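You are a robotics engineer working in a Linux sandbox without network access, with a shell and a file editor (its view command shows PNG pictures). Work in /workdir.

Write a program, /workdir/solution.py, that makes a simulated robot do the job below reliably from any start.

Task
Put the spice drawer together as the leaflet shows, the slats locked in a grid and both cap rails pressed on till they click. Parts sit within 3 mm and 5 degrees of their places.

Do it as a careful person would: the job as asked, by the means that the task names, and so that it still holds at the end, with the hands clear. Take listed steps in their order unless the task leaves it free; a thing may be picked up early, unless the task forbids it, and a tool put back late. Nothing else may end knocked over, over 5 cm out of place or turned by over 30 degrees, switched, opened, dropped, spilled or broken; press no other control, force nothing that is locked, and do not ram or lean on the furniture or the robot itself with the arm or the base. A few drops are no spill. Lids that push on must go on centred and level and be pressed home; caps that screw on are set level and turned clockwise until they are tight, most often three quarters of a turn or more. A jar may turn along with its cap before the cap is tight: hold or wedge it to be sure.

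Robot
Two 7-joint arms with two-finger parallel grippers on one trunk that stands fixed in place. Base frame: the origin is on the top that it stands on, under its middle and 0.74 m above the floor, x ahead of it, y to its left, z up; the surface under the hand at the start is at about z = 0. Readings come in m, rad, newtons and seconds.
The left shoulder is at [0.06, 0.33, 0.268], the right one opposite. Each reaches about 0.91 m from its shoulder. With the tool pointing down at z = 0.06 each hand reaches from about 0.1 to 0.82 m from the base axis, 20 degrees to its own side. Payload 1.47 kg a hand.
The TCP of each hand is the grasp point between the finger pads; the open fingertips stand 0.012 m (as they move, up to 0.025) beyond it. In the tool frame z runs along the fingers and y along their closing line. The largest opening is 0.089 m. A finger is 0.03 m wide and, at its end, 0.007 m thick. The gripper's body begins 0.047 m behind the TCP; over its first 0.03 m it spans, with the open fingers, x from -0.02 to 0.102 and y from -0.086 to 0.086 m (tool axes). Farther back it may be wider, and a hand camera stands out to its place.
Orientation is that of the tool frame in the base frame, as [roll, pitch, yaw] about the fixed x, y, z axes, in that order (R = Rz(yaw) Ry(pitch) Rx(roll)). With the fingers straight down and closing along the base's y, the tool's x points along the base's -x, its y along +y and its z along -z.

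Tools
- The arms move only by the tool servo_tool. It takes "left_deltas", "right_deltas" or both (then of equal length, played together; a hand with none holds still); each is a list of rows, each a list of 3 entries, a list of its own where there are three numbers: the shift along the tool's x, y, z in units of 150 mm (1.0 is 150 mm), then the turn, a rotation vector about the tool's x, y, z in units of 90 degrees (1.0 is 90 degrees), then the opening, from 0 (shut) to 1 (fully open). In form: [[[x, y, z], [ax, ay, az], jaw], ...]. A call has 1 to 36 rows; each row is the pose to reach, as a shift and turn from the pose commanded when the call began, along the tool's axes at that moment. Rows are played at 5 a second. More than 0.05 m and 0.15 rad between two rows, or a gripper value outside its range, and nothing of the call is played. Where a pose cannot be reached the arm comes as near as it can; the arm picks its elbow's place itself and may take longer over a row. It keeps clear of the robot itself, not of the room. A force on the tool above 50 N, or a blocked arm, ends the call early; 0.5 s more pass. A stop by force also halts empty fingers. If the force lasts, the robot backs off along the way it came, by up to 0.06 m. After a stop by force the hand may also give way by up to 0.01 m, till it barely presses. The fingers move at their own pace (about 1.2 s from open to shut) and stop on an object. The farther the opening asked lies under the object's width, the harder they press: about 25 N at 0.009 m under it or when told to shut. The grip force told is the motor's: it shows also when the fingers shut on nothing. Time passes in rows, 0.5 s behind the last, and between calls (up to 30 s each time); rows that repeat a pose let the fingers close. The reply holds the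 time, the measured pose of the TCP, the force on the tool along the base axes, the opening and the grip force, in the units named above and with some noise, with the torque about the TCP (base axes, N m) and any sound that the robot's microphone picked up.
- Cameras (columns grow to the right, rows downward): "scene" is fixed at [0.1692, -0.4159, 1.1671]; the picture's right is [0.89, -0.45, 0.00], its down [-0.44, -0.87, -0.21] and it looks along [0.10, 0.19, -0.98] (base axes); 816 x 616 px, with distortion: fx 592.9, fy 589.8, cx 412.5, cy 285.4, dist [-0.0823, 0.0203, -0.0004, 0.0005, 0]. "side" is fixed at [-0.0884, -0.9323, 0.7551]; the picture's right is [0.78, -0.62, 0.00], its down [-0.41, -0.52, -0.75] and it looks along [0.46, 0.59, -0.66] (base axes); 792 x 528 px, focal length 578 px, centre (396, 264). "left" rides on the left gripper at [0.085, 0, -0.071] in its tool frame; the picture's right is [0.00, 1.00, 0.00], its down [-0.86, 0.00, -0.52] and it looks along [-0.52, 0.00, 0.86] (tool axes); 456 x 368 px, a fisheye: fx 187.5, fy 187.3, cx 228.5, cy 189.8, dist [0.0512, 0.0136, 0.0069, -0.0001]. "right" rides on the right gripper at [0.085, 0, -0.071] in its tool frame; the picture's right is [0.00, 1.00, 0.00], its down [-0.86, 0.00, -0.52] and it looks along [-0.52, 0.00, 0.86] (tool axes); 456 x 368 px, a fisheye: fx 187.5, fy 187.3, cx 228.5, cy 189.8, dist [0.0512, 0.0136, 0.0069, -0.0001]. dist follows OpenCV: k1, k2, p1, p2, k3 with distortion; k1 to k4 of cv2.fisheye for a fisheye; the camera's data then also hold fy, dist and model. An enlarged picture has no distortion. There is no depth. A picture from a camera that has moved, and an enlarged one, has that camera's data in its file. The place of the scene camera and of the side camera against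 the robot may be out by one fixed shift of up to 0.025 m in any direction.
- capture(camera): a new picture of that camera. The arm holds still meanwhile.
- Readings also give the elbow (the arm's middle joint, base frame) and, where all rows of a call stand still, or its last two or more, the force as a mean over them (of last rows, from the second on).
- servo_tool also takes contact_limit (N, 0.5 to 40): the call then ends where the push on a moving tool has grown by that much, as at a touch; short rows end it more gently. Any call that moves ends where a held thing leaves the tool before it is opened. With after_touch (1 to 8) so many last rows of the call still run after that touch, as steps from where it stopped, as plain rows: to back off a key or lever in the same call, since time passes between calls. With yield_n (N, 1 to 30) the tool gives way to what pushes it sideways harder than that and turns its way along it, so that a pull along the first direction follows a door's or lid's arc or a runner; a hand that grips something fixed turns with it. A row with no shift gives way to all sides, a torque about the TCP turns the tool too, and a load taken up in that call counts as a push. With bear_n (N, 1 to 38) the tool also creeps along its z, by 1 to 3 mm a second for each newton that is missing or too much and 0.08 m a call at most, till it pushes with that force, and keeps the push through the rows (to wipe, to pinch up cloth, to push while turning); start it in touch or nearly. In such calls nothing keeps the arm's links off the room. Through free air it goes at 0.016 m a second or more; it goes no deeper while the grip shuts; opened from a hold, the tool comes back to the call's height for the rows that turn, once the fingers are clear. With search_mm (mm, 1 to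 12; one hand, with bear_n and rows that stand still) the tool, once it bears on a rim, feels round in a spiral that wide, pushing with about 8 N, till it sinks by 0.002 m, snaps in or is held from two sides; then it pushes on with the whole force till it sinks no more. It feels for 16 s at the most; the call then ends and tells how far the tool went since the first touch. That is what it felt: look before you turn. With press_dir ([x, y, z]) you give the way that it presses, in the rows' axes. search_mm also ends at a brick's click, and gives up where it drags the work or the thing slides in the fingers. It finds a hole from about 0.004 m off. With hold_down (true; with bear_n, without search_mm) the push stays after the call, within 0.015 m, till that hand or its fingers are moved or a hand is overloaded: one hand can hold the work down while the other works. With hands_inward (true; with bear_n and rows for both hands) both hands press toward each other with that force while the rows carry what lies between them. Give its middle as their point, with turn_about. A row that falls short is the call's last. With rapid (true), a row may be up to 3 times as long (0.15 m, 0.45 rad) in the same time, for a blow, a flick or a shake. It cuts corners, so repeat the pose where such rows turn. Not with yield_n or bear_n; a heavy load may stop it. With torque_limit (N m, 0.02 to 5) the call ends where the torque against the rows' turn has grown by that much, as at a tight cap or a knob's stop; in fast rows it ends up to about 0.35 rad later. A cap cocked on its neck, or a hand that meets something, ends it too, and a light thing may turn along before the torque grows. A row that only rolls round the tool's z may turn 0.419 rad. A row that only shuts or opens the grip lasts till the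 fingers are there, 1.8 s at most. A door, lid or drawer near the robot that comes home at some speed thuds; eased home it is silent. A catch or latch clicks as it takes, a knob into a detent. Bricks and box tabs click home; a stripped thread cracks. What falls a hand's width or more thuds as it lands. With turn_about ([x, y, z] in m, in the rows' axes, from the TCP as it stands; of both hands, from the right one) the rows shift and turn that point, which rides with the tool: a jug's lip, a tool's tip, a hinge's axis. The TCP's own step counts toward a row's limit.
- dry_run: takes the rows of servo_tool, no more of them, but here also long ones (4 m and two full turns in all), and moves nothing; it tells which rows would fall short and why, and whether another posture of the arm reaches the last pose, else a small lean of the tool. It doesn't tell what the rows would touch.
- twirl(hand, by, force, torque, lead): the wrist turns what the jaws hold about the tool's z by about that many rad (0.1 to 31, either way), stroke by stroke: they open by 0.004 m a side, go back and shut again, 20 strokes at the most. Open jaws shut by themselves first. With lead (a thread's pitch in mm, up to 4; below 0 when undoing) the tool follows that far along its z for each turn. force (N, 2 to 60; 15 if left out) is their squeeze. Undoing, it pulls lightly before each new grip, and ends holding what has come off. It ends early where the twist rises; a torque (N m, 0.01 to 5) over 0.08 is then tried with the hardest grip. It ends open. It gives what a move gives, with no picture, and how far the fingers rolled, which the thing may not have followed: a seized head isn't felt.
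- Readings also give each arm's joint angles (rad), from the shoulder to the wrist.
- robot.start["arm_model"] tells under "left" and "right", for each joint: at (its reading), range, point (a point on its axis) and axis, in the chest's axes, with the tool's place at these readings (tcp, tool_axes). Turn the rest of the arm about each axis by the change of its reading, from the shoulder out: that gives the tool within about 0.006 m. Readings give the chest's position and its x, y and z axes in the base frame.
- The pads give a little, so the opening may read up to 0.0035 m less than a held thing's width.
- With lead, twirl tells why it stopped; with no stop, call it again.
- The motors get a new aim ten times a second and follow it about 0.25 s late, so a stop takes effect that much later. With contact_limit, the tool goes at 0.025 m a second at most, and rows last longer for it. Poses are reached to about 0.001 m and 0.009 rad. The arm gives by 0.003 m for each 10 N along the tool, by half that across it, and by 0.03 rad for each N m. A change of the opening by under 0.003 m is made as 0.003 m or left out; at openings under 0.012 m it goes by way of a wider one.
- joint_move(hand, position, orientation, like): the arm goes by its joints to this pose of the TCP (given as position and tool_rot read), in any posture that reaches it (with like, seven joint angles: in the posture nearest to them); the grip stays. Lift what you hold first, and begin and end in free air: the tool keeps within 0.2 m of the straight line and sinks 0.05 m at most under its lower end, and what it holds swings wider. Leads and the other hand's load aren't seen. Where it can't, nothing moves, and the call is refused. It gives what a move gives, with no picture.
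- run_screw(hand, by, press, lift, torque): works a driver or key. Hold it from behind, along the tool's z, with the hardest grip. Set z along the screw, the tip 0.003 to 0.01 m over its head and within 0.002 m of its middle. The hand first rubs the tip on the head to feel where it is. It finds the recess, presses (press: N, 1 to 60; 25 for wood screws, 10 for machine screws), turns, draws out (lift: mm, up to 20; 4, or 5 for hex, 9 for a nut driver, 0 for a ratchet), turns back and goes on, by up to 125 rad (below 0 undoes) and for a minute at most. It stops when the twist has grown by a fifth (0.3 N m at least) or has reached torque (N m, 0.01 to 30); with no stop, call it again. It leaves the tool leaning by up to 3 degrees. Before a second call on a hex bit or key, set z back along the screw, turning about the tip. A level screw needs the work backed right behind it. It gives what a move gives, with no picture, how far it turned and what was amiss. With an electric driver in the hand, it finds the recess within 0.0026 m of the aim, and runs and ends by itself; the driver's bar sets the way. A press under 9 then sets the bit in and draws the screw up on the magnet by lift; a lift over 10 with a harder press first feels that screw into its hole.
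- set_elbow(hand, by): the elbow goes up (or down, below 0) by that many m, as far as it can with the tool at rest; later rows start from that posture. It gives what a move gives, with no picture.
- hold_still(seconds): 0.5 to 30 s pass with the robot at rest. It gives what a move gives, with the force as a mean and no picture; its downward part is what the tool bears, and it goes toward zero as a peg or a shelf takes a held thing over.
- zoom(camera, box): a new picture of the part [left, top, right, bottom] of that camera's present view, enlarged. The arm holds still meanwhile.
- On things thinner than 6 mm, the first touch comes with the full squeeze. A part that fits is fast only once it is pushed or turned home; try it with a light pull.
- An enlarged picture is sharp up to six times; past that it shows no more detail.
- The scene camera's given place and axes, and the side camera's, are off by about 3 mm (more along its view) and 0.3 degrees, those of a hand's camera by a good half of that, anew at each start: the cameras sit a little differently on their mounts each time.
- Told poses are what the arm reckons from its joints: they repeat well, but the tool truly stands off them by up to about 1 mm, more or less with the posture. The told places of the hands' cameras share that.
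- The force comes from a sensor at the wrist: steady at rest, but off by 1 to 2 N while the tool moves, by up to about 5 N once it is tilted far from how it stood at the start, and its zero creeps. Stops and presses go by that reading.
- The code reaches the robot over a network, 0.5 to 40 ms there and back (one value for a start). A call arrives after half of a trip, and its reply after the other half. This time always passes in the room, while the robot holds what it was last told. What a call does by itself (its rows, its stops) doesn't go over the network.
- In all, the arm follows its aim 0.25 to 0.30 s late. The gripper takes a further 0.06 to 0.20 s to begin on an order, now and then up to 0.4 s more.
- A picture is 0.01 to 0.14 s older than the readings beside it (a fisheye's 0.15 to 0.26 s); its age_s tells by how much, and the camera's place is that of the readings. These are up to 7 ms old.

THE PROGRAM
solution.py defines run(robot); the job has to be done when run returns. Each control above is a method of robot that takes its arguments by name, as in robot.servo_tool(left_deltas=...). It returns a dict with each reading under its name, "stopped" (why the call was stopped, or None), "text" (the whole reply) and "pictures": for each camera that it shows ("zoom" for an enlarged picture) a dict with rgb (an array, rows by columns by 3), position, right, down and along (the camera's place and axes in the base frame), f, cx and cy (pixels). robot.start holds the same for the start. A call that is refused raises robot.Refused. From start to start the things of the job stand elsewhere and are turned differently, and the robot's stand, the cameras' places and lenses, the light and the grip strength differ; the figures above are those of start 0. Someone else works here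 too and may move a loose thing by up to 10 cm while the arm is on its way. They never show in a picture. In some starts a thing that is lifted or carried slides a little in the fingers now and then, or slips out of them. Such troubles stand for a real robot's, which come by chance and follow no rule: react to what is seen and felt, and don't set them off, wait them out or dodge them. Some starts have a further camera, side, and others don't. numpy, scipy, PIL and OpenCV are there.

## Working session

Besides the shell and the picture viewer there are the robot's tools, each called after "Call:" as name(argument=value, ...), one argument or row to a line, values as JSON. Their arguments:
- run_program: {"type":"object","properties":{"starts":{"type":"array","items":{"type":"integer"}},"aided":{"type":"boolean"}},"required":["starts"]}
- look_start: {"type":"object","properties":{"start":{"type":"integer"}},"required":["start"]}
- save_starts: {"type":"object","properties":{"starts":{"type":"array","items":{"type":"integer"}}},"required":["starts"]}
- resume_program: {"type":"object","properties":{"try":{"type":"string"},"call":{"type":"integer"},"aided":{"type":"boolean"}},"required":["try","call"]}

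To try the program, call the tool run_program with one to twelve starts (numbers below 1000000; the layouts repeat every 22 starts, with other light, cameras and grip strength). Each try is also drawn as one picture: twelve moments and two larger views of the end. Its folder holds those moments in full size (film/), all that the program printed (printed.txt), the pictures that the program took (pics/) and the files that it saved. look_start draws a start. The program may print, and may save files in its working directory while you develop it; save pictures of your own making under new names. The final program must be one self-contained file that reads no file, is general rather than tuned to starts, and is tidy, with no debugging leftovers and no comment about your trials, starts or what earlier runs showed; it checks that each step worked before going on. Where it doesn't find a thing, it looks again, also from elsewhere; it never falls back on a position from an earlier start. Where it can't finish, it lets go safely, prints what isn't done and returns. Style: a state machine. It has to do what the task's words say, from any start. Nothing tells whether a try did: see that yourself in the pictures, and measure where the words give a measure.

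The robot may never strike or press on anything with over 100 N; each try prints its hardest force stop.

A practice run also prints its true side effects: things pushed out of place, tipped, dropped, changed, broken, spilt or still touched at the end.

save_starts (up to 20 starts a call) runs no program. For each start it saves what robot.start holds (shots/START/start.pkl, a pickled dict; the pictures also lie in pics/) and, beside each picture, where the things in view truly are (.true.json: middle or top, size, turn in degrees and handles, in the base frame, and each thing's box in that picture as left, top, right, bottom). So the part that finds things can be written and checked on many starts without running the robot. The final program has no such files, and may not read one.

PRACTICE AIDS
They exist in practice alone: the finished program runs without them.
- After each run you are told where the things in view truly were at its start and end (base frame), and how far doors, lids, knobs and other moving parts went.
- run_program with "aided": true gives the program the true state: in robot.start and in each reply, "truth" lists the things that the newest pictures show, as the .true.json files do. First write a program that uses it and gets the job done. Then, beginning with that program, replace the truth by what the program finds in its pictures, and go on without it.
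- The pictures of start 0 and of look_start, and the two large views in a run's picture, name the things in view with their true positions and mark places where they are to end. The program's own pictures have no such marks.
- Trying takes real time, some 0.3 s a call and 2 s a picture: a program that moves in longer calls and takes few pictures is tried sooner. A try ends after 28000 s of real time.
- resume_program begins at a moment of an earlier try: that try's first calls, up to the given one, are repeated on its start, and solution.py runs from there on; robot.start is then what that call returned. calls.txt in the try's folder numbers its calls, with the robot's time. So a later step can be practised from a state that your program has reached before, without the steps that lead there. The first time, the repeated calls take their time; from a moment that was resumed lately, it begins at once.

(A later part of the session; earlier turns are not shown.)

```bash
cd /workdir; cat src/c_vision.py src/d_search.py
```

```text
# ---------------------------------------------------------------- pictures and edge fitting

EDGE_CONTRAST = 0.02  # the slope of brightness, against brightness, at which an edge counts half
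DARK = 30  # added to brightness, so that the grain in dark parts does not pass for edges
BENEFIT = 0.04  # the support that a fit may lack and still be preferred for its plainer pose


def spread_of(shift_mm, turn):
    return np.concatenate([np.broadcast_to(shift_mm, 3) * MM, np.broadcast_to(turn, 3)])


class View:
    """An enlarged picture of a hand's camera; it follows that camera's calibration."""

    def __init__(self, picture, arm):
        self.arm = arm
        self.told = np.eye(4)
        self.told[:3] = np.transpose([picture[k] for k in ("right", "down", "along", "position")])
        self.told[:3, :3] = Rotation.from_matrix(self.told[:3, :3]).as_matrix()
        self.focal = float(picture["f"])
        self.centre = np.array([picture["cx"], picture["cy"]]) - 0.5
        self.image = picture["rgb"].astype(np.float32)
        self.size = np.array(self.image.shape[1::-1])
        self.gripper = arm.pose, np.concatenate([finger_boxes(arm.width), PALM])

    @property
    def pose(self):
        return self.told @ self.arm.mount

    def project(self, points):
        """Pixels and depths of points of the base frame."""
        pose = self.pose
        local = (points - pose[:3, 3]) @ pose[:3, :3]
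        depth = np.maximum(local[..., 2], 1e-3)
        return self.centre + self.focal * local[..., :2] / depth[..., None], depth

    def rays(self, pixels):
        """The rays through pixels, of depth one."""
        flat = (pixels - self.centre) / self.focal
        return np.concatenate([flat, np.ones_like(flat[..., :1])], axis=-1) @ self.pose[:3, :3].T

    def inside(self, pixels, margin=4):
        return ((pixels > margin) & (pixels < self.size - 1 - margin)).all(axis=-1)

    def visible(self, thing, others):
        """Indices of the thing's edge points that this view shows."""
        shape, eye = thing.shape, self.pose[:3, 3]
        points = apply(thing.pose, shape.points + 0.25 * MM * shape.outward)
        rays = points - eye
        sideways = np.abs((unit(rays) * (shape.tangents @ thing.pose[:3, :3].T)).sum(axis=1)) < 0.95
        chosen = np.nonzero(self.inside(self.project(points)[0]) & sideways)[0]
        chosen = chosen[Solid(thing.placed).first_hit(eye, rays[chosen])[0] > 1]
        hit = solid_of(others, self.gripper).first_hit(eye, rays[chosen])[0]
        return chosen[hit > 1 - 2 * MM / np.linalg.norm(rays[chosen], axis=1)]

    @cached_property
    def segments(self):
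        """The picture's straight edges, as pairs of pixels."""
        grey = np.clip(112 * np.log(1 + self.image / DARK).mean(axis=2), 0, 255).astype(np.uint8)
        found = cv2.createLineSegmentDetector(cv2.LSD_REFINE_STD, 0.8, 0.6, 1.0).detect(grey)[0]
        found = np.zeros((0, 2, 2)) if found is None else found.reshape(-1, 2, 2).astype(float)
        return found[np.linalg.norm(found[:, 1] - found[:, 0], axis=1) > 7]

    def edges_near(self, pixels, along, stretch, reach, count=4):
        """Offsets (px, along the normal) and strengths (0 to 1) of the edges near each pixel."""
        normal = along[:, ::-1] * (-1, 1)
        steps = np.arange(-reach - 3, reach + 4)
        sweep = np.linspace(-0.5, 0.5, 7)[:, None] * (stretch[:, None] * along)[:, None]
        grid = pixels[:, None, None] + steps[:, None, None] * normal[:, None, None] + sweep[:, None]
        grid = grid.reshape(len(pixels), -1, 2).astype(np.float32)
        strip = cv2.remap(self.image, grid, None, cv2.INTER_LINEAR, borderMode=cv2.BORDER_REPLICATE)
        strip = strip.reshape(len(pixels), len(steps), -1, 3).mean(axis=2)
        slope = (2 * (strip[:, 3:-1] - strip[:, 1:-3]) + strip[:, 4:] - strip[:, :-4]) / 8
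        slope = np.sqrt((slope ** 2).mean(axis=2))
        before, here, after = slope[:, :-2], slope[:, 1:-1], slope[:, 2:]
        peak = (here >= before) & (here > after)
        offset = steps[3:-3] + 0.5 * (before - after) / np.minimum(before - 2 * here + after, -1e-9)
        faint = EDGE_CONTRAST * (strip[:, 3:-3].mean(axis=2) + DARK)
        strength = np.where(peak, here ** 2 / (here ** 2 + faint ** 2), 0)
        best = np.argsort(-strength * (1 - 0.3 * np.abs(steps[3:-3]) / reach), axis=1)[:, :count]
        return (np.take_along_axis(np.where(peak, offset, 0), best, 1),
                np.take_along_axis(strength, best, 1))


class Match:
    """A thing's visible edge points, each with the edges that the views show near it.

    Offsets are in metres at the point's depth. A step is a shift and a turn of the thing in its
    own axes, about the pivot; slopes tells how a step moves each point across its edge.
    """

    def __init__(self, thing, views, others, spread, pivot):
        shape, turn = thing.shape, thing.pose[:3, :3]
        rows = [(np.zeros((0, 6)), np.zeros((0, 4)), np.zeros((0, 4)), np.zeros(0),
                 np.zeros(0, int), np.zeros(0, int))]
        for number, view in enumerate(views):
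            index = view.visible(thing, others)
            if len(index) == 0:
                continue
            points = apply(thing.pose, shape.points[index])
            pixels, depth = view.project(points)
            ahead = view.project(points + 3 * MM * shape.tangents[index] @ turn.T)[0] - pixels
            along, pixel_size = unit(ahead), depth / view.focal
            normal = along[:, ::-1] * (-1, 1)
            lean = -((pixels - view.centre) * normal).sum(axis=1) / view.focal
            across = np.column_stack([normal, lean]) @ view.pose[:3, :3].T @ turn
            slopes = np.hstack([across, np.cross(shape.points[index] - pivot, across)])
            reach = (2.5 * np.linalg.norm(slopes * spread, axis=1) + MM) / pixel_size
            stretch = np.clip(np.linalg.norm(ahead, axis=1), 4, 14)
            offsets, strengths = view.edges_near(pixels, along, stretch,
                                                 int(np.clip(reach.max(), 4, 90)))
            rows.append((slopes, offsets * pixel_size[:, None], strengths,
                         np.hypot(0.3 * MM, 0.6 * pixel_size), index, np.full(len(index), number)))
        (self.slopes, self.offsets, self.strengths, self.blur, self.index,
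         self.view) = map(np.concatenate, zip(*rows))
        self.crosswise = shape.tangents[self.index, 0] == 0

    def agreement(self, step, slack):
        """How well each point meets each of its edges after a step."""
        miss = self.offsets - (self.slopes @ step)[:, None]
        return self.strengths * np.exp(-0.5 * miss ** 2 / (self.blur ** 2 + slack ** 2)[:, None])

    def best_of(self, steps, slack, spread):
        """The step, of many, that a sample of the points agrees with best."""
        stride = 1 + len(self.blur) // 500
        moves = (steps @ self.slopes[::stride].T).astype(np.float32)
        blur = (2 * (self.blur[::stride] ** 2 + slack ** 2)).astype(np.float32)
        agreement = np.zeros_like(moves)
        for offsets, strengths in zip(*(a[::stride].T.astype(np.float32)
                                        for a in (self.offsets, self.strengths))):
            misses = (offsets - moves) ** 2 / blur
            np.maximum(agreement, strengths / (1 + misses / 2) ** 2, out=agreement)
        unlikely = 0.5 * ((steps / spread) ** 2).sum(axis=1)
        return steps[np.argmax(stride * agreement.sum(axis=1) - unlikely)]

    def pull(self, step, slack):
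        """Each point's wanted offset and its weight, for a least squares step."""
        agreement = self.agreement(step, slack)
        best = agreement.argmax(axis=1)[:, None]
        weight = np.take_along_axis(agreement, best, 1)[:, 0] / (self.blur ** 2 + slack ** 2)
        return np.take_along_axis(self.offsets, best, 1)[:, 0], weight


class Fit:
    """The pose of a thing that agrees best with the views, within a spread about its pose.

    spread holds the doubt in the shift along and the turn about the thing's own axes. support
    is the share of its visible edges that the views show, end_support that of its cross edges;
    cov is the doubt that is left, as a covariance.
    """

    def __init__(self, thing, views, others, spread, pivot=None):
        spread = np.asarray(spread, float)
        pivot = thing.shape.middle if pivot is None else pivot
        self.pose, self.support, self.end_support, self.seen = thing.pose, 0.0, 0.0, 0
        self.cov, taken = np.diag(spread ** 2), np.zeros(6)
        for narrowing in (1.0, 0.3, 0.0):
            guess = Thing(thing.shape, self.pose)
            self.match = Match(guess, views, others, narrowing * spread, pivot)
            if len(self.match.blur) < 10:
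                return
            step = self._search(spread, taken) if narrowing == 1 else np.zeros(6)
            step = self._polish(step, spread, taken, 0)
            taken += step
            self.pose = self.pose @ pose_of(pivot + step[:3], step[3:]) @ pose_of(-pivot)
        agreement = self.match.agreement(step, 0).max(axis=1)
        ends = agreement[self.match.crosswise]
        self.support, self.seen = agreement.mean(), len(agreement)
        self.end_support = ends.sum() / max(len(ends), 4)

    @property
    def good(self):
        return self.support > 0.42 and self.end_support > 0.3

    @property
    def sure(self):
        return self.support > 0.57 and self.end_support > 0.48

    @property
    def evidence(self):
        return self.seen * (self.support - 0.35)

    def _search(self, spread, taken):
        """A step found by ever closer random trials and by scans along each axis."""
        match, random, step = self.match, np.random.default_rng(0), np.zeros(6)
        size = np.median(np.linalg.norm(match.slopes * spread, axis=1))
        for scale, count in ((1.2, 600), (0.4, 200), (0.15, 100)):
            trials = np.vstack([step, step + scale * spread * random.normal(size=(count, 6))])
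            step = match.best_of(trials, 0.15 * scale * size, spread)
        step = self._polish(step, spread, taken, 0.1 * size)
        for axis in range(6):
            trials = np.tile(step, (62, 1))
            trials[1:, axis] = np.linspace(-2.5, 2.5, 61) * spread[axis]
            step = match.best_of(trials, 0.04 * size, spread)
        return step

    def _polish(self, step, spread, taken, slack):
        """The step after a few rounds of weighted least squares."""
        slopes = self.match.slopes
        for _ in range(6):
            wanted, weight = self.match.pull(step, slack)
            weighted = 0.2 * slopes.T * weight
            stiffness = weighted @ slopes + np.diag(spread ** -2.0)
            step = np.linalg.solve(stiffness, weighted @ wanted - taken / spread ** 2)
        self.cov = np.linalg.inv(stiffness)
        return step


def fit_mounts(frame, views, others):
    """Finds how the cameras sit on the hands, and the frame's pose, from views all round it."""
    arms = list(dict.fromkeys(view.arm for view in views))
    pivot, wobble = frame.shape.middle, np.diag(spread_of(0.3, 0.001) ** 2)
    prior = np.concatenate([spread_of((5, 5, 0.3), (0.001, 0.001, 0.02))]
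                           + [spread_of((1.5, 1.5, 3), 0.003)] * len(arms)) ** -2.0
    for spread in (spread_of(3, 0.006), spread_of(1, 0.003)):
        middle = frame.pose @ pose_of(pivot)
        stiffness = np.diag(prior)
        pull = -prior * np.concatenate([(0, 0, frame.pose[2, 3], 0, 0, 0)]
                                       + [step_between(np.eye(4), arm.mount) for arm in arms])
        for view in views:
            fit = Fit(frame, [view], others, spread)
            lever, first = transport(inverse(middle) @ view.pose), 6 + 6 * arms.index(view.arm)
            slopes = np.eye(6, len(prior))
            slopes[:, first:first + 6] = -lever
            weighted = slopes.T @ np.linalg.inv(fit.cov + lever @ wobble @ lever.T)
            stiffness += weighted @ slopes
            pull += weighted @ step_between(middle, fit.pose @ pose_of(pivot))
        steps = [pose_of(*step) for step in np.linalg.solve(stiffness, pull).reshape(-1, 2, 3)]
        frame.pose = levelled(middle @ steps[0] @ pose_of(-pivot))
        for arm, step in zip(arms, steps[1:]):
            arm.mount = arm.mount @ step


# ---------------------------------------------------------------- finding things

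TURN_BINS = 16  # directions of edges that a sketch tells apart
CHANCE = 0.15  # how often a point meets an edge by chance
SHARP = 1.5  # px
CREASE = 0.4  # the weight of an edge between two seen faces, against an outline's
SUNK = 10.0  # the penalty for a point inside something known
CELL = 0.003  # the grid of the map of heights
IN_SIGHT = 0.2


def in_sight(points, views):
    """Which of the points lie well under one of the cameras."""
    eyes = np.array([view.pose[:2, 3] for view in views])
    return np.linalg.norm(points[..., None, :2] - eyes, axis=-1).min(axis=-1) < IN_SIGHT


class Sketch:
    """The straight edges of a view that neither the known things nor their print account for."""

    def __init__(self, view, known):
        self.view, self.pose = view, view.pose.astype(np.float32)
        starts, ways = view.segments[:, 0], view.segments[:, 1] - view.segments[:, 0]
        probes = starts[:, None] + np.linspace(0.15, 0.85, 4)[:, None] * ways[:, None]
        aside = 2.5 * unit(ways)[:, None, ::-1] * (-1, 1)
        rays = view.rays(np.array([probes - aside, probes, probes + aside])).reshape(-1, 3)
        printed = [thing for thing in known if thing.shape is LEAFLET]
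        solid = Solid(view.gripper, *[thing.placed for thing in printed + known])
        faces = solid.first_hit(view.pose[:3, 3], rays)[1].reshape(3, len(starts), 4)
        busy = 3 * (len(view.gripper[1]) + len(printed) * len(LEAFLET.boxes))
        taken = (faces != faces[1]).any(axis=0) | ((faces[1] >= 0) & (faces[1] < busy))
        self.free = taken.mean(axis=1) < 0.7
        self.remoteness = np.ones((TURN_BINS, *view.image.shape[:2]), np.uint8)
        turns = np.floor(np.arctan2(ways[:, 1], ways[:, 0]) * TURN_BINS / PI - 0.5).astype(int)
        for number, layer in enumerate(self.remoteness):
            chosen = view.segments[self.free & ((number - turns) % TURN_BINS < 2)]
            cv2.polylines(layer, list(np.round(16 * chosen).astype(np.int32)), False, 0, shift=4)
            layer[:] = np.minimum(4 * cv2.distanceTransform(layer, cv2.DIST_L2, 3), 255)

    def evidence(self, points, tangents, blur):
        """How much speaks for (above 0) or against an edge within blur px of each point."""
        view, turn = self.view, self.pose[:3, :3]
        local = turn.T @ (points - self.pose[:3, 3]).reshape(-1, 3).T
        u, v = local[:2] / np.maximum(local[2], 1e-3)
        column, row = (view.focal * w + float(c + 0.5) for w, c in zip((u, v), view.centre))
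        inside = np.nonzero((column > 2) & (column < view.size[0] - 2)
                            & (row > 2) & (row < view.size[1] - 2))[0]
        way = turn.T @ np.broadcast_to(tangents, points.shape).reshape(-1, 3)[inside].T
        angle = np.arctan2(way[1] - v[inside] * way[2], way[0] - u[inside] * way[2])
        worth = np.exp(-0.5 * (np.arange(256) / 4 / blur) ** 2) - CHANCE
        result = np.zeros(len(u), np.float32)
        cells = (np.floor(angle * TURN_BINS / PI).astype(int) % TURN_BINS,
                 row[inside].astype(int), column[inside].astype(int))
        result[inside] = worth[self.remoteness[cells]]
        return result.reshape(points.shape[:-1])


def lines_in_space(sketches, sloping):
    """The edges that several sketches agree on, best first: (ends, sketch's and segment's number).

    An edge counts for more where the sketches show that it goes on beyond its ends.
    """
    rises = np.arange(-0.45, 0.46, 0.025) if sloping else np.zeros(1)
    height, rise = (grid.ravel() for grid in np.meshgrid(np.arange(0, 0.125, 0.003), rises))
    shares, found = np.linspace(-0.875, 1.875, 12, dtype=np.float32)[:, None], []
    for number, sketch in enumerate(sketches):
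        eye, rays = sketch.pose[:3, 3], sketch.view.rays(sketch.view.segments)
        rays = rays / np.maximum(-rays[..., 2:], 1e-3)
        flat = eye + rays * (eye[2] - 0.04)
        lengths = np.linalg.norm(flat[:, 1] - flat[:, 0], axis=1)
        chosen = np.nonzero(sketch.free & (lengths > (0.04 if sloping else 0.025))
                            & in_sight(flat.mean(axis=1), [other.view for other in sketches]))[0]
        for batch in np.array_split(chosen, 1 + len(chosen) * len(height) // 5000):
            levels = height[:, None] + rise[:, None] * lengths[batch, None, None] * (-0.5, 0.5)
            ends = (eye + rays[batch, None] * (eye[2] - levels[..., None])).astype(np.float32)
            ways = ends[:, :, 1:] - ends[:, :, :1]
            points = ends[:, :, :1] + shares * ways
            scores = sum(other.evidence(points, ways, SHARP)
                         for other in sketches if other is not sketch)
            thirds = scores.reshape(*levels.shape[:2], 3, 4).mean(axis=3)
            before, scores, beyond = np.moveaxis(thirds, 2, 0)
            scores += np.clip(before, 0, scores) + np.clip(beyond, 0, scores)
            scores *= levels.min(axis=2) > -0.003
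            for k, score, level, end in zip(batch, scores, levels, ends):
                for _ in range(2):
                    best = np.argmax(score)
                    if score[best] > 0.8:
                        found.append((score[best] * lengths[k], end[best].astype(float), number, k))
                    score[np.abs(level.mean(axis=1) - level[best].mean()) < 0.012] = 0
    return [entry[1:] for entry in sorted(found, key=lambda entry: -entry[0])]


def distinct(lines):
    """The lines without those that lie along an earlier one."""
    kept = np.zeros((0, 2, 3))
    for ends in lines:
        offsets = ends - kept.mean(axis=1)[:, None]
        aside = np.linalg.norm(np.cross(offsets, unit(kept[:, 1:] - kept[:, :1])), axis=2)
        near = np.linalg.norm(offsets.mean(axis=1), axis=1) < 0.08
        if not (near & (aside.max(axis=1) < 0.002)).any():
            kept = np.concatenate([kept, ends[None]])
    return kept


def slid(poses, span, step):
    """The poses, each slid lengthwise in steps up to a span either way."""
    slides = np.linspace(-span, span, 2 + int(2 * span / step))[:, None, None, None]
    return (poses + slides * poses[:, :, :1] * (0, 0, 0, 1)).reshape(-1, 4, 4)


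def look_alikes(shape, pose):
    """The other poses in which a part has the same outline."""
    middle = pose_of(shape.core.mean(axis=0))
    return [pose @ middle @ rolled(roll) @ pose_of(turn=(0, 0, flip)) @ inverse(middle)
            for roll in np.arange(0, 2 * PI, PI / 2 if shape is RAIL else PI)
            for flip in (0, PI)[:1 + shape.sided]][1:]


def squared(shape, pose):
    """The pose, rolled about the middle of its uppermost side till it lies squarely."""
    top = pose_of(shape.core.mean(axis=0) + np.round(pose[2, :3]) * np.ptp(shape.core, axis=0) / 2)
    return pose @ top @ rolled(-cant(pose)) @ inverse(top)


class Finder:
    """Looks in some views for things beside those that are known.

    They are taken to stand upright, unless they may have fallen from a pose before; that pose
    then decides between look-alikes where the views cannot.
    """

    def __init__(self, views, known, before=None):
        self.views, self.known, self.before, self.fallen = views, [], before, before is not None
        eyes = np.array([view.pose[:2, 3] for view in views])
        self.origin, corner = eyes.min(axis=0) - 2 * IN_SIGHT, eyes.max(axis=0) + 2 * IN_SIGHT
        self.grid, self.relief = [np.arange(*ends, CELL) for ends in zip(self.origin, corner)], 0
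        self.take_in(known)
        self.lines = lines_in_space(self.sketches, self.fallen)

    def take_in(self, things):
        """Counts things as known: maps their heights and sketches what is left unexplained."""
        self.known += things
        self.sketches = [Sketch(view, self.known) for view in self.views]
        solid = Solid(*[(thing.pose, thing.shape.body) for thing in things])
        eye, (xs, ys) = np.array([0, 0, 100.0]), self.grid
        shares = [solid.first_hit(eye, np.column_stack([x + 0 * ys, ys, 0 * ys]) - eye)[0]
                  for x in xs]
        self.relief = np.maximum(eye[2] * (1 - np.array(shares)), self.relief)

    def rough_scores(self, shape, count, poses, blur):
        """For each pose, how well the sketches bear out so many of the shape's edge points, less
        a penalty for those that would lie in something known."""
        if len(poses) > 4000:
            return np.concatenate([self.rough_scores(shape, count, half, blur)
                                   for half in np.array_split(poses, 2)])
        index = np.random.default_rng(0).permutation(len(shape.points))[:count]
        own, tangents, outward, poses = (array.astype(np.float32) for array in (
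            shape.points[index], shape.tangents[index], shape.outward[index], poses))
        turns, places = poses[:, :3, :3].transpose(0, 2, 1), poses[:, None, :3, 3]
        inner = np.clip(own, shape.core[0] + CELL, shape.core[1] - CELL) @ turns + places
        cells = (inner[..., :2] - self.origin) / CELL + 0.5
        cells = np.clip(cells, 0, np.array(self.relief.shape) - 1)
        sunk = inner[..., 2] < self.relief[tuple(np.moveaxis(cells.astype(int), 2, 0))] - CELL
        scores = -SUNK * sunk.sum(axis=1)
        points, tangents = own @ turns + places, tangents @ turns
        for sketch in self.sketches:
            near = np.nonzero(sketch.view.inside(sketch.view.project(poses[:, :3, 3])[0], -100))[0]
            eyes = np.einsum("nij,nj->ni", turns[near], sketch.pose[:3, 3] - poses[near, :3, 3])
            fronts = sum((eyes[:, None, k] - own[:, k]) * outward[:, k] > 0 for k in range(3))
            facing = np.where(shape.convex[index], fronts == 1, 0) + CREASE * (fronts == 2)
            evidence = sketch.evidence(points[near], tangents[near], blur)
            scores[near] += (evidence * facing).sum(axis=1)
        return scores

    def ranked(self, shape, poses, blur, count):
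        """So many of the poses with the best rough score, without those much like a better one."""
        poses = poses[np.argsort(-self.rough_scores(shape, 40, poses, blur))[:2000]]
        kept, marks = [], np.zeros((0, 2, 3))
        for pose in poses[np.argsort(-self.rough_scores(shape, 200, poses, blur))]:
            mark = apply(pose, shape.core)
            apart = np.linalg.norm(marks - mark, axis=2).max(axis=1)
            if (len(kept) < count and (apart > 2 * blur * MM).all()
                    and (apart < 0.06).sum() < count / 4):
                kept, marks = kept + [pose], np.concatenate([marks, mark[None]])
        return np.array(kept).reshape(-1, 4, 4)

    def climbed(self, shape, poses, blur):
        """The poses after a random climb in their rough score."""
        random, middle = np.random.default_rng(0), pose_of(shape.core.mean(axis=0))
        stride = blur * spread_of((1, 0.4, 0.4), (0.012, 0.004, 0.004))
        for _ in range(5):
            steps = random.normal(size=(24, 6)) * stride * (np.arange(24) > 0)[:, None]
            trials = poses[:, None] @ [middle @ pose_of(step[:3], step[3:]) @ inverse(middle)
                                       for step in steps]
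            scores = self.rough_scores(shape, 100, trials.reshape(-1, 4, 4), blur)
            poses = trials[np.arange(len(poses)), scores.reshape(-1, 24).argmax(axis=1)]
        return poses

    def candidates(self, shape):
        """Poses, the likeliest first, at which a long edge of the shape's core lies on a line."""
        rolls = np.arange(0, 2 * PI, PI / 18) if self.fallen else [shape.roll]
        edges = np.array([pose_of(turn=(0, 0, flip)) @ rolled(roll) @ pose_of((0, -y, -z))
                          for flip in (0, PI)[:1 + shape.sided] for roll in rolls
                          for y in shape.core[:, 1] for z in shape.core[:, 2]])
        section, found = np.unique(shape.corners[:, 1:], axis=0), np.zeros((0, 4, 4))
        lines = [ends for ends, number, k in self.lines if self.sketches[number].free[k]]
        for start, end in distinct(lines[:600]):
            way = unit(end - start)
            spare = np.ptp(shape.core[:, 0]) + 0.01 - np.linalg.norm(end - start)
            poses = (pose_of((start + end) / 2, (0, 0, np.arctan2(way[1], way[0])))
                     @ pose_of(turn=(0, -np.arcsin(way[2]), 0)) @ edges)
            feet = (poses[:, 2, 1:3] @ section.T).min(axis=1) + poses[:, 2, 3]
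            if spare > 0 and len(found) < 150000:
                poses = poses[(feet > -0.006) & (self.fallen | (feet < 0.012))]
                poses = slid(poses, spare / 2, 0.01 if self.fallen else 0.004)
                found = np.concatenate([found, poses])
        found = found[in_sight(found[:, :3, 3], self.views)]
        for blur, count in ((5, 60), (3, 30), (SHARP, 20)) if self.fallen else ():
            found = self.climbed(shape, self.ranked(shape, found, blur, count), blur)
        return self.ranked(shape, found, SHARP, 12)

    def merit(self, shape, fit):
        """How much speaks for a fit; nothing, if the thing would float or stick in another."""
        solid, table = Solid((fit.pose, shape.boxes)), (raised(TABLE.pose, -0.003), TABLE.boxes)
        firm = [thing for thing in self.known if thing.shape not in RACKS.values()]
        gap = solid.gap(solid_of([*self.known, TABLE]))
        if (not fit.good or fit.seen < 60 or gap > (0.005 if shape in (RAIL, BATTEN) else 0.012)
                or solid.gap(solid_of(firm, table)) < -0.004):
            return 0
        turned = angle_between(self.before, fit.pose) if self.fallen else 0
        return fit.seen * fit.support ** 4 * np.exp(-0.5 * (gap / 0.006) ** 2 - 0.03 * turned)

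    def fit_from(self, shape, pose, shift, turn):
        return Fit(Thing(shape, pose), self.views, self.known, spread_of(shift, turn))

    def best_fit(self, shape, poses):
        """The fit with most merit that starts from one of the poses, or None."""
        fits, turn = [], (0.05, 0.02, 0.01) if self.fallen else (0.015, 0.01, 0.01)
        for pose in poses:
            fit = self.fit_from(shape, pose, 2.5, turn)
            if fit.support > 0.33 and not fit.sure:
                pose, = self.ranked(shape, slid(fit.pose[None], shape.high[0], 0.003), SHARP, 1)
                fit = max(fit, self.fit_from(shape, pose, 2.5, turn), key=lambda f: f.evidence)
            alikes = look_alikes(shape, fit.pose) if fit.support > 0.33 and self.fallen else ()
            rivals = [self.fit_from(shape, pose, 1.5, (0.04, 0.006, 0.006)) for pose in alikes]
            fits += [fit for fit in [fit] + rivals if self.merit(shape, fit)]
            if any(fit.sure for fit in fits):
                break
        return max(fits, default=None, key=lambda f: (1 + 0.2 * f.sure) * self.merit(shape, f))

    def settled(self, shape, fit):
        """The pose of a fit, not in the table, and squared unless the views speak against that.

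        They tell little about the lean of a part on edge, whose foot is in its own shadow.
        """
        if abs(cant(fit.pose)) < 0.3:
            square = self.fit_from(shape, squared(shape, fit.pose), 1.5, (0.001, 0.006, 0.006))
            if square.support > fit.support - BENEFIT * (1 + 2.5 * abs(fit.pose[2, 2])):
                fit = square
        return raised(fit.pose, max(0, -shape.levels(fit.pose)[0]))

    def find(self, shapes, sure=False, hints=()):
        """Those of the shapes that the views show, or surely show; hints are poses to try first."""
        found = []
        for shape in shapes:
            fit = self.best_fit(shape, [*hints, *self.candidates(shape)][:4 if sure else None])
            if fit and (fit.sure or not sure):
                found.append(Thing(shape, self.settled(shape, fit)))
                self.take_in(found[-1:])
        return found
```

```bash
cd /workdir; cat ed.py; cat tail_dev.py; cat tail_drop.py; cat sm.py; cat res.sh; ls runs | tail -30
```

```text
def sub(path, a, b):
    s=open(path).read(); assert s.count(a)==1, (path,a,s.count(a)); open(path,'w').write(s.replace(a,b))
def between(path, a, b, new):
    s=open(path).read(); i=s.index(a); j=s.index(b,i) if b else len(s); open(path,'w').write(s[:i]+new+s[j:])
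G='src/g_job.py'; A='src/e_arm.py'; D='src/d_search.py'; V='src/c_vision.py'; GEO='src/a_geometry.py'; SH='src/b_shapes.py'; GR='src/f_grasps.py'


# ================= development hooks
import pickle, time
_LOG = open('log.txt', 'w'); _VIEWS = []; _T0 = time.process_time(); _CTX = {'state': '', 't': 0}
np.set_printoptions(precision=4, suppress=True, linewidth=170)
def _show(p): return '(%.1f %.1f %.1f | %.2f %.2f %.2f)' % (*(p[:3, 3] * 1000), *Rotation.from_matrix(p[:3, :3]).as_euler('xyz', degrees=True))
def _log(*a): print(*a, file=_LOG, flush=True)
def _pack(things): return [(t.shape.name, t.pose, t.shape.boxes) for t in things if t.shape]
_look = Arm.look
def _look2(self, *a, **k):
    v = _look(self, *a, **k); v.n = len(_VIEWS); j = _CTX['job']
    _VIEWS.append(dict(tag=_CTX['state'], arm=self.name, told=v.told, focal=v.focal, centre=v.centre, rgb=v.image.astype(np.uint8), gripper=v.gripper, mount=self.mount, things=_pack(j.things()), truth=_CTX.get('truth'), held=self.held and (self.held.shape.name, self.hold)))
    if _CTX.get('truth') and j.part and _CTX['state'] not in ('survey', 'calibrate'):
        t = min(_CTX['truth'], key=lambda t: np.linalg.norm(t['centre'] - j.part.middle))
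        _log('    truth', t['name'], t['centre'], t['yaw'], t['tilt'], t['foot_top_z'], 'believed', j.part.middle)
    return v
Arm.look = _look2
_read = Arm.read
def _read2(self, reply):
    _CTX['t'] = reply.get('time_s', 0); self.reply = reply
    x = [l for l in reply.get('text', '').splitlines() if not l.startswith(('left_', 'right_', 'chest', 'time', 'stops so far', 'head pan')) and 'joints allow a turn' not in l and 'as much as was asked' not in l and 'picture' not in l]
    if x and _CTX['state']: _log('    !', self.name, ' / '.join(x)[:300])
    _read(self, reply)
Arm.read = _read2
_play = Arm.play
def _play2(self, path, **o):
    r = _play(self, path, **o)
    if not r and not o: _log('    short', self.name, len(path), _show(self.pose), 'of', _show(path[-1]), 'q', self.reply.get(self.name + '_joint angles'), self.stopped[:150])
    return r
Arm.play = _play2
_can = Arm.can_reach
def _can2(self, poses):
    r = _can(self, poses)
    if not r: _log('    no reach', self.name, [_show(p) for p in poses])
    return r
Arm.can_reach = _can2
_fit = Fit.__init__
def _fit2(self, thing, views, others, spread, *a, **k):
    _fit(self, thing, views, others, spread, *a, **k)
    if _CTX['state'] != 'calibrate':
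        pv = pose_of(k.get('pivot', thing.shape.middle))
        _log('    fit', thing.shape.name, 'v%d-%d' % (views[0].n, views[-1].n), _show(self.pose), 'step', np.round(step_between(thing.pose @ pv, self.pose @ pv) * 1000, 1), 'sup %.2f end %.2f n %d ev %.0f' % (self.support, self.end_support, self.seen, self.evidence))
Fit.__init__ = _fit2
_feel = Arm.feel
def _feel2(self, goal, force):
    r = _feel(self, goal, force); j = _CTX['job']
    if _CTX['state'] in ('insert', 'press', 'dislodge'):
        _log('      feel', r, _show(self.held.pose if self.held else self.pose), np.round(self.load, 2))
    return r
Arm.feel = _feel2
_misfit = Bench.misfit
def _misfit2(self, part, step):
    r = _misfit(self, part, step); _log('      misfit', np.round(r * 1000, 1)); return r
Bench.misfit = _misfit2
_STATES, _RESUME = [], None
def _state_of(j, state):
    T = j.things()
    if j.part is not None and j.part not in T: T = T + [j.part]
    return dict(state=state, things=_pack(T), fitted=[(T.index(p), x) for p, x in j.fitted.items()], done=9 - len(j.steps), part=j.part and T.index(j.part), source=j.source,
                arm=j.arm and j.arms.index(j.arm), grasp=j.grasp and tuple(j.grasp)[:6], flip=j.flip,
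                arms=[dict(mount=a.mount, held=bool(a.held), hold=a.hold, clicks=a.clicks, opening=a.opening) for a in j.arms])
def _resumed(j):
    S, j.survey = _RESUME, _survey.__get__(j)
    shapes = [FRAME, *KIT, *RACKS.values()]
    T = [Thing(next(s for s in shapes if s.name == n and (n != 'rack' or np.allclose(s.boxes, b))), p) for n, p, b in S['things']]
    j.frame, j.parts = T[0], [t for t in T[1:] if t.shape in (*RACKS, RAIL, LEAFLET)]
    j.fixtures = [t for t in T[1:] if t not in j.parts]
    j.fitted, j.steps, j.part = {T[i]: x for i, x in S['fitted']}, STEPS[S['done']:], S['part'] and T[S['part']]
    j.source, j.flip, j.grasp = S['source'], S['flip'], S['grasp'] and Grasp(*S['grasp'])
    j.arm = None if S['arm'] is None else j.arms[S['arm']]
    for a, s in zip(j.arms, S['arms']):
        a.mount, a.hold, a.clicks, a.opening, a.held = s['mount'], s['hold'], s['clicks'], s['opening'], j.part if s['held'] else None
    return State[S['state']]
def _wrap(name):
    f = getattr(Job, name)
    def g(self):
        _CTX['state'] = name; _CTX['job'] = self; _CTX.setdefault('seq', []).append(name)
        _STATES.append(_state_of(self, name.upper()))
        _log('%s [%s] call %d t=%.0f cpu=%.0f' % (name.upper(), self.steps[0].name if self.steps else '', _CTX['calls'], _CTX['t'], time.process_time() - _T0))
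        try: return f(self)
        except (Dropped, Blocked) as e:
            _log('    **', type(e).__name__, [_show(a.pose) for a in self.arms]); _CTX['seq'].append(type(e).__name__.upper()); raise
        finally:
            if name == 'calibrate': _log('    mounts', [_show(a.mount) for a in self.arms], _show(self.frame.pose))
            if name in ('pick', 'hand_over') and self.grasp: _log('    grasp', self.arm.name, 'q', self.grasp.quarter, 'along %.0f open %.0f w %.1f' % (self.grasp.along * 1000, self.grasp.opening * 1000, self.arm.width * 1000), _show(self.grasp.pose))
    setattr(Job, name, g)
for _s in State: _wrap(_s.name.lower())
_run, _survey = run, Job.survey
Job.survey = lambda j: _resumed(j) if _RESUME else _survey(j)
_choose = Job.choose
Job.choose = lambda j: State.FINISH if _RESUME and 9 - len(j.steps) >= _RESUME['done'] + _CTX.get('more', 1) else _choose(j)
class _Robot:
    def __init__(s, r): s._r = r
    def __getattr__(s, k):
        f = getattr(s._r, k)
        if k in ('start', 'Refused'): return f
        def g(**kw):
            _CTX['calls'] += 1
            try: r = f(**kw)
            except s._r.Refused as e:
                _log('    refused', k, str(e)[:200]); raise
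            if k == 'dry_run' and 'every row is in reach' not in r['text']: _log('    dry:', r['text'][:400].replace('\n', ' / '))
            if r.get('truth'): _CTX['truth'] = r['truth']
            return r
        return g
def run(robot):
    _CTX['calls'] = 0
    if _RESUME:
        robot.start['pictures'] = {n: robot.capture(camera=n)['pictures'][n] for n in ('left', 'right')}
        _CTX['calls'] = _RESUME['call'] + 2
    try: _run(_Robot(robot))
    finally:
        pickle.dump(_VIEWS, open('data.pkl', 'wb')); pickle.dump(_STATES, open('states.pkl', 'wb'))
        c = Counter(_CTX['seq']); base = dict(survey=1, calibrate=1, identify=1, choose=10, locate=9, pick=9, align=9, insert=9, verify=9, press=2, inspect=1, finish=1)
        print('extra', {k: v - base.get(k, 0) for k, v in c.items() if v != base.get(k, 0)}, 't=%.0f cpu=%.0f' % (_CTX['t'], time.process_time() - _T0))


# ================= forced drops (development only)
_move = Bench.move
_DROPPED = set()
def _move2(self, arm, goal):
    if not (_CTX['state'] == 'align' and arm.held and self.step.name not in _DROPPED and self.step.shape in DROP_SHAPES):
        return _move(self, arm, goal)
    _DROPPED.add(self.step.name)
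    rng = _CTX.setdefault('rng', np.random.default_rng(SEED + int(arm.robot.start['pictures']['left']['rgb'].sum())))
    def go(path):
        del arm.go
        cut = int(rng.integers(1, (len(path) if rng.random() < 0.5 else min(7, len(path))) + 1))
        arm.go(path[:cut]); _log('    FORCED DROP', cut, len(path), _show(arm.held.pose))
        arm.held, arm.opening = None, arm.width + 0.012
        arm.play(path[cut:cut + 3] + [path[min(cut + 2, len(path) - 1)]] * 4)
        raise Dropped
    arm.go = go
    _move(self, arm, goal)
Bench.move = _move2
"""sm.py RUN... : one line per step with its states and where the part was found"""
import sys,re,glob
for pat in sys.argv[1:]:
  for run in sorted(glob.glob('runs/'+pat+'*')):
    print('==',run); cur=None; out=[]
    L=open(run+'/log.txt').read().splitlines()
    for n,l in enumerate(L,1):
        m=re.match(r'([A-Z_]+) \[(.*?)\] call (\d+)',l)
        if m:
            if m[2]!=cur or not out: cur=m[2]; out.append('%d %s:'%(n,cur.replace('the ','')))
            if m[1] not in('CHOOSE',): out[-1]+=' '+m[1][:3].lower()
            if m[1]=='LOCATE' and L[n].startswith('    fit') and out[-1].endswith('sea loc'): out[-1]+='<'+' '.join('%.0f'%float(x) for x in re.findall(r'-?\d+\.\d+',L[n])[:6])+'>'
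        elif 'FORCED' in l: out[-1]+=' DROP'
        elif '**' in l and not out[-1].endswith('DROP'): out[-1]+=' *'+l.split()[1]
        elif l.startswith('    !') and re.search('leant|force|thud|crack|pop',l): out[-1]+=' !'+','.join(re.findall('leant|force|thud|crack|pop',l))
    for o in out:
        if not re.search(r': (sur cal ide )?loc pic ali ins (pre )?ver$',o) and not o.endswith(': ins fin'): print('  ',o)
#!/bin/bash
# res.sh RUN LINE [steps] [extra files]
cd /workdir; python mkresume.py $1 $2; echo "_CTX['more'] = ${3:-1}" >> /tmp/resume.py; shift; shift; shift; ./build.sh tail_dev.py /tmp/resume.py "$@"
036_start25
036_start35
036_start36
037_start10
037_start13
037_start17
037_start20
037_start3
037_start5
038_start10
039_start3
040_start5
041_start20
042_start37
042_start38
042_start39
042_start40
042_start41
042_start42
042_start43
042_start44
043_start37
044_start37
045_start37
046_start45
046_start46
046_start47
046_start48
046_start49
046_start50
```

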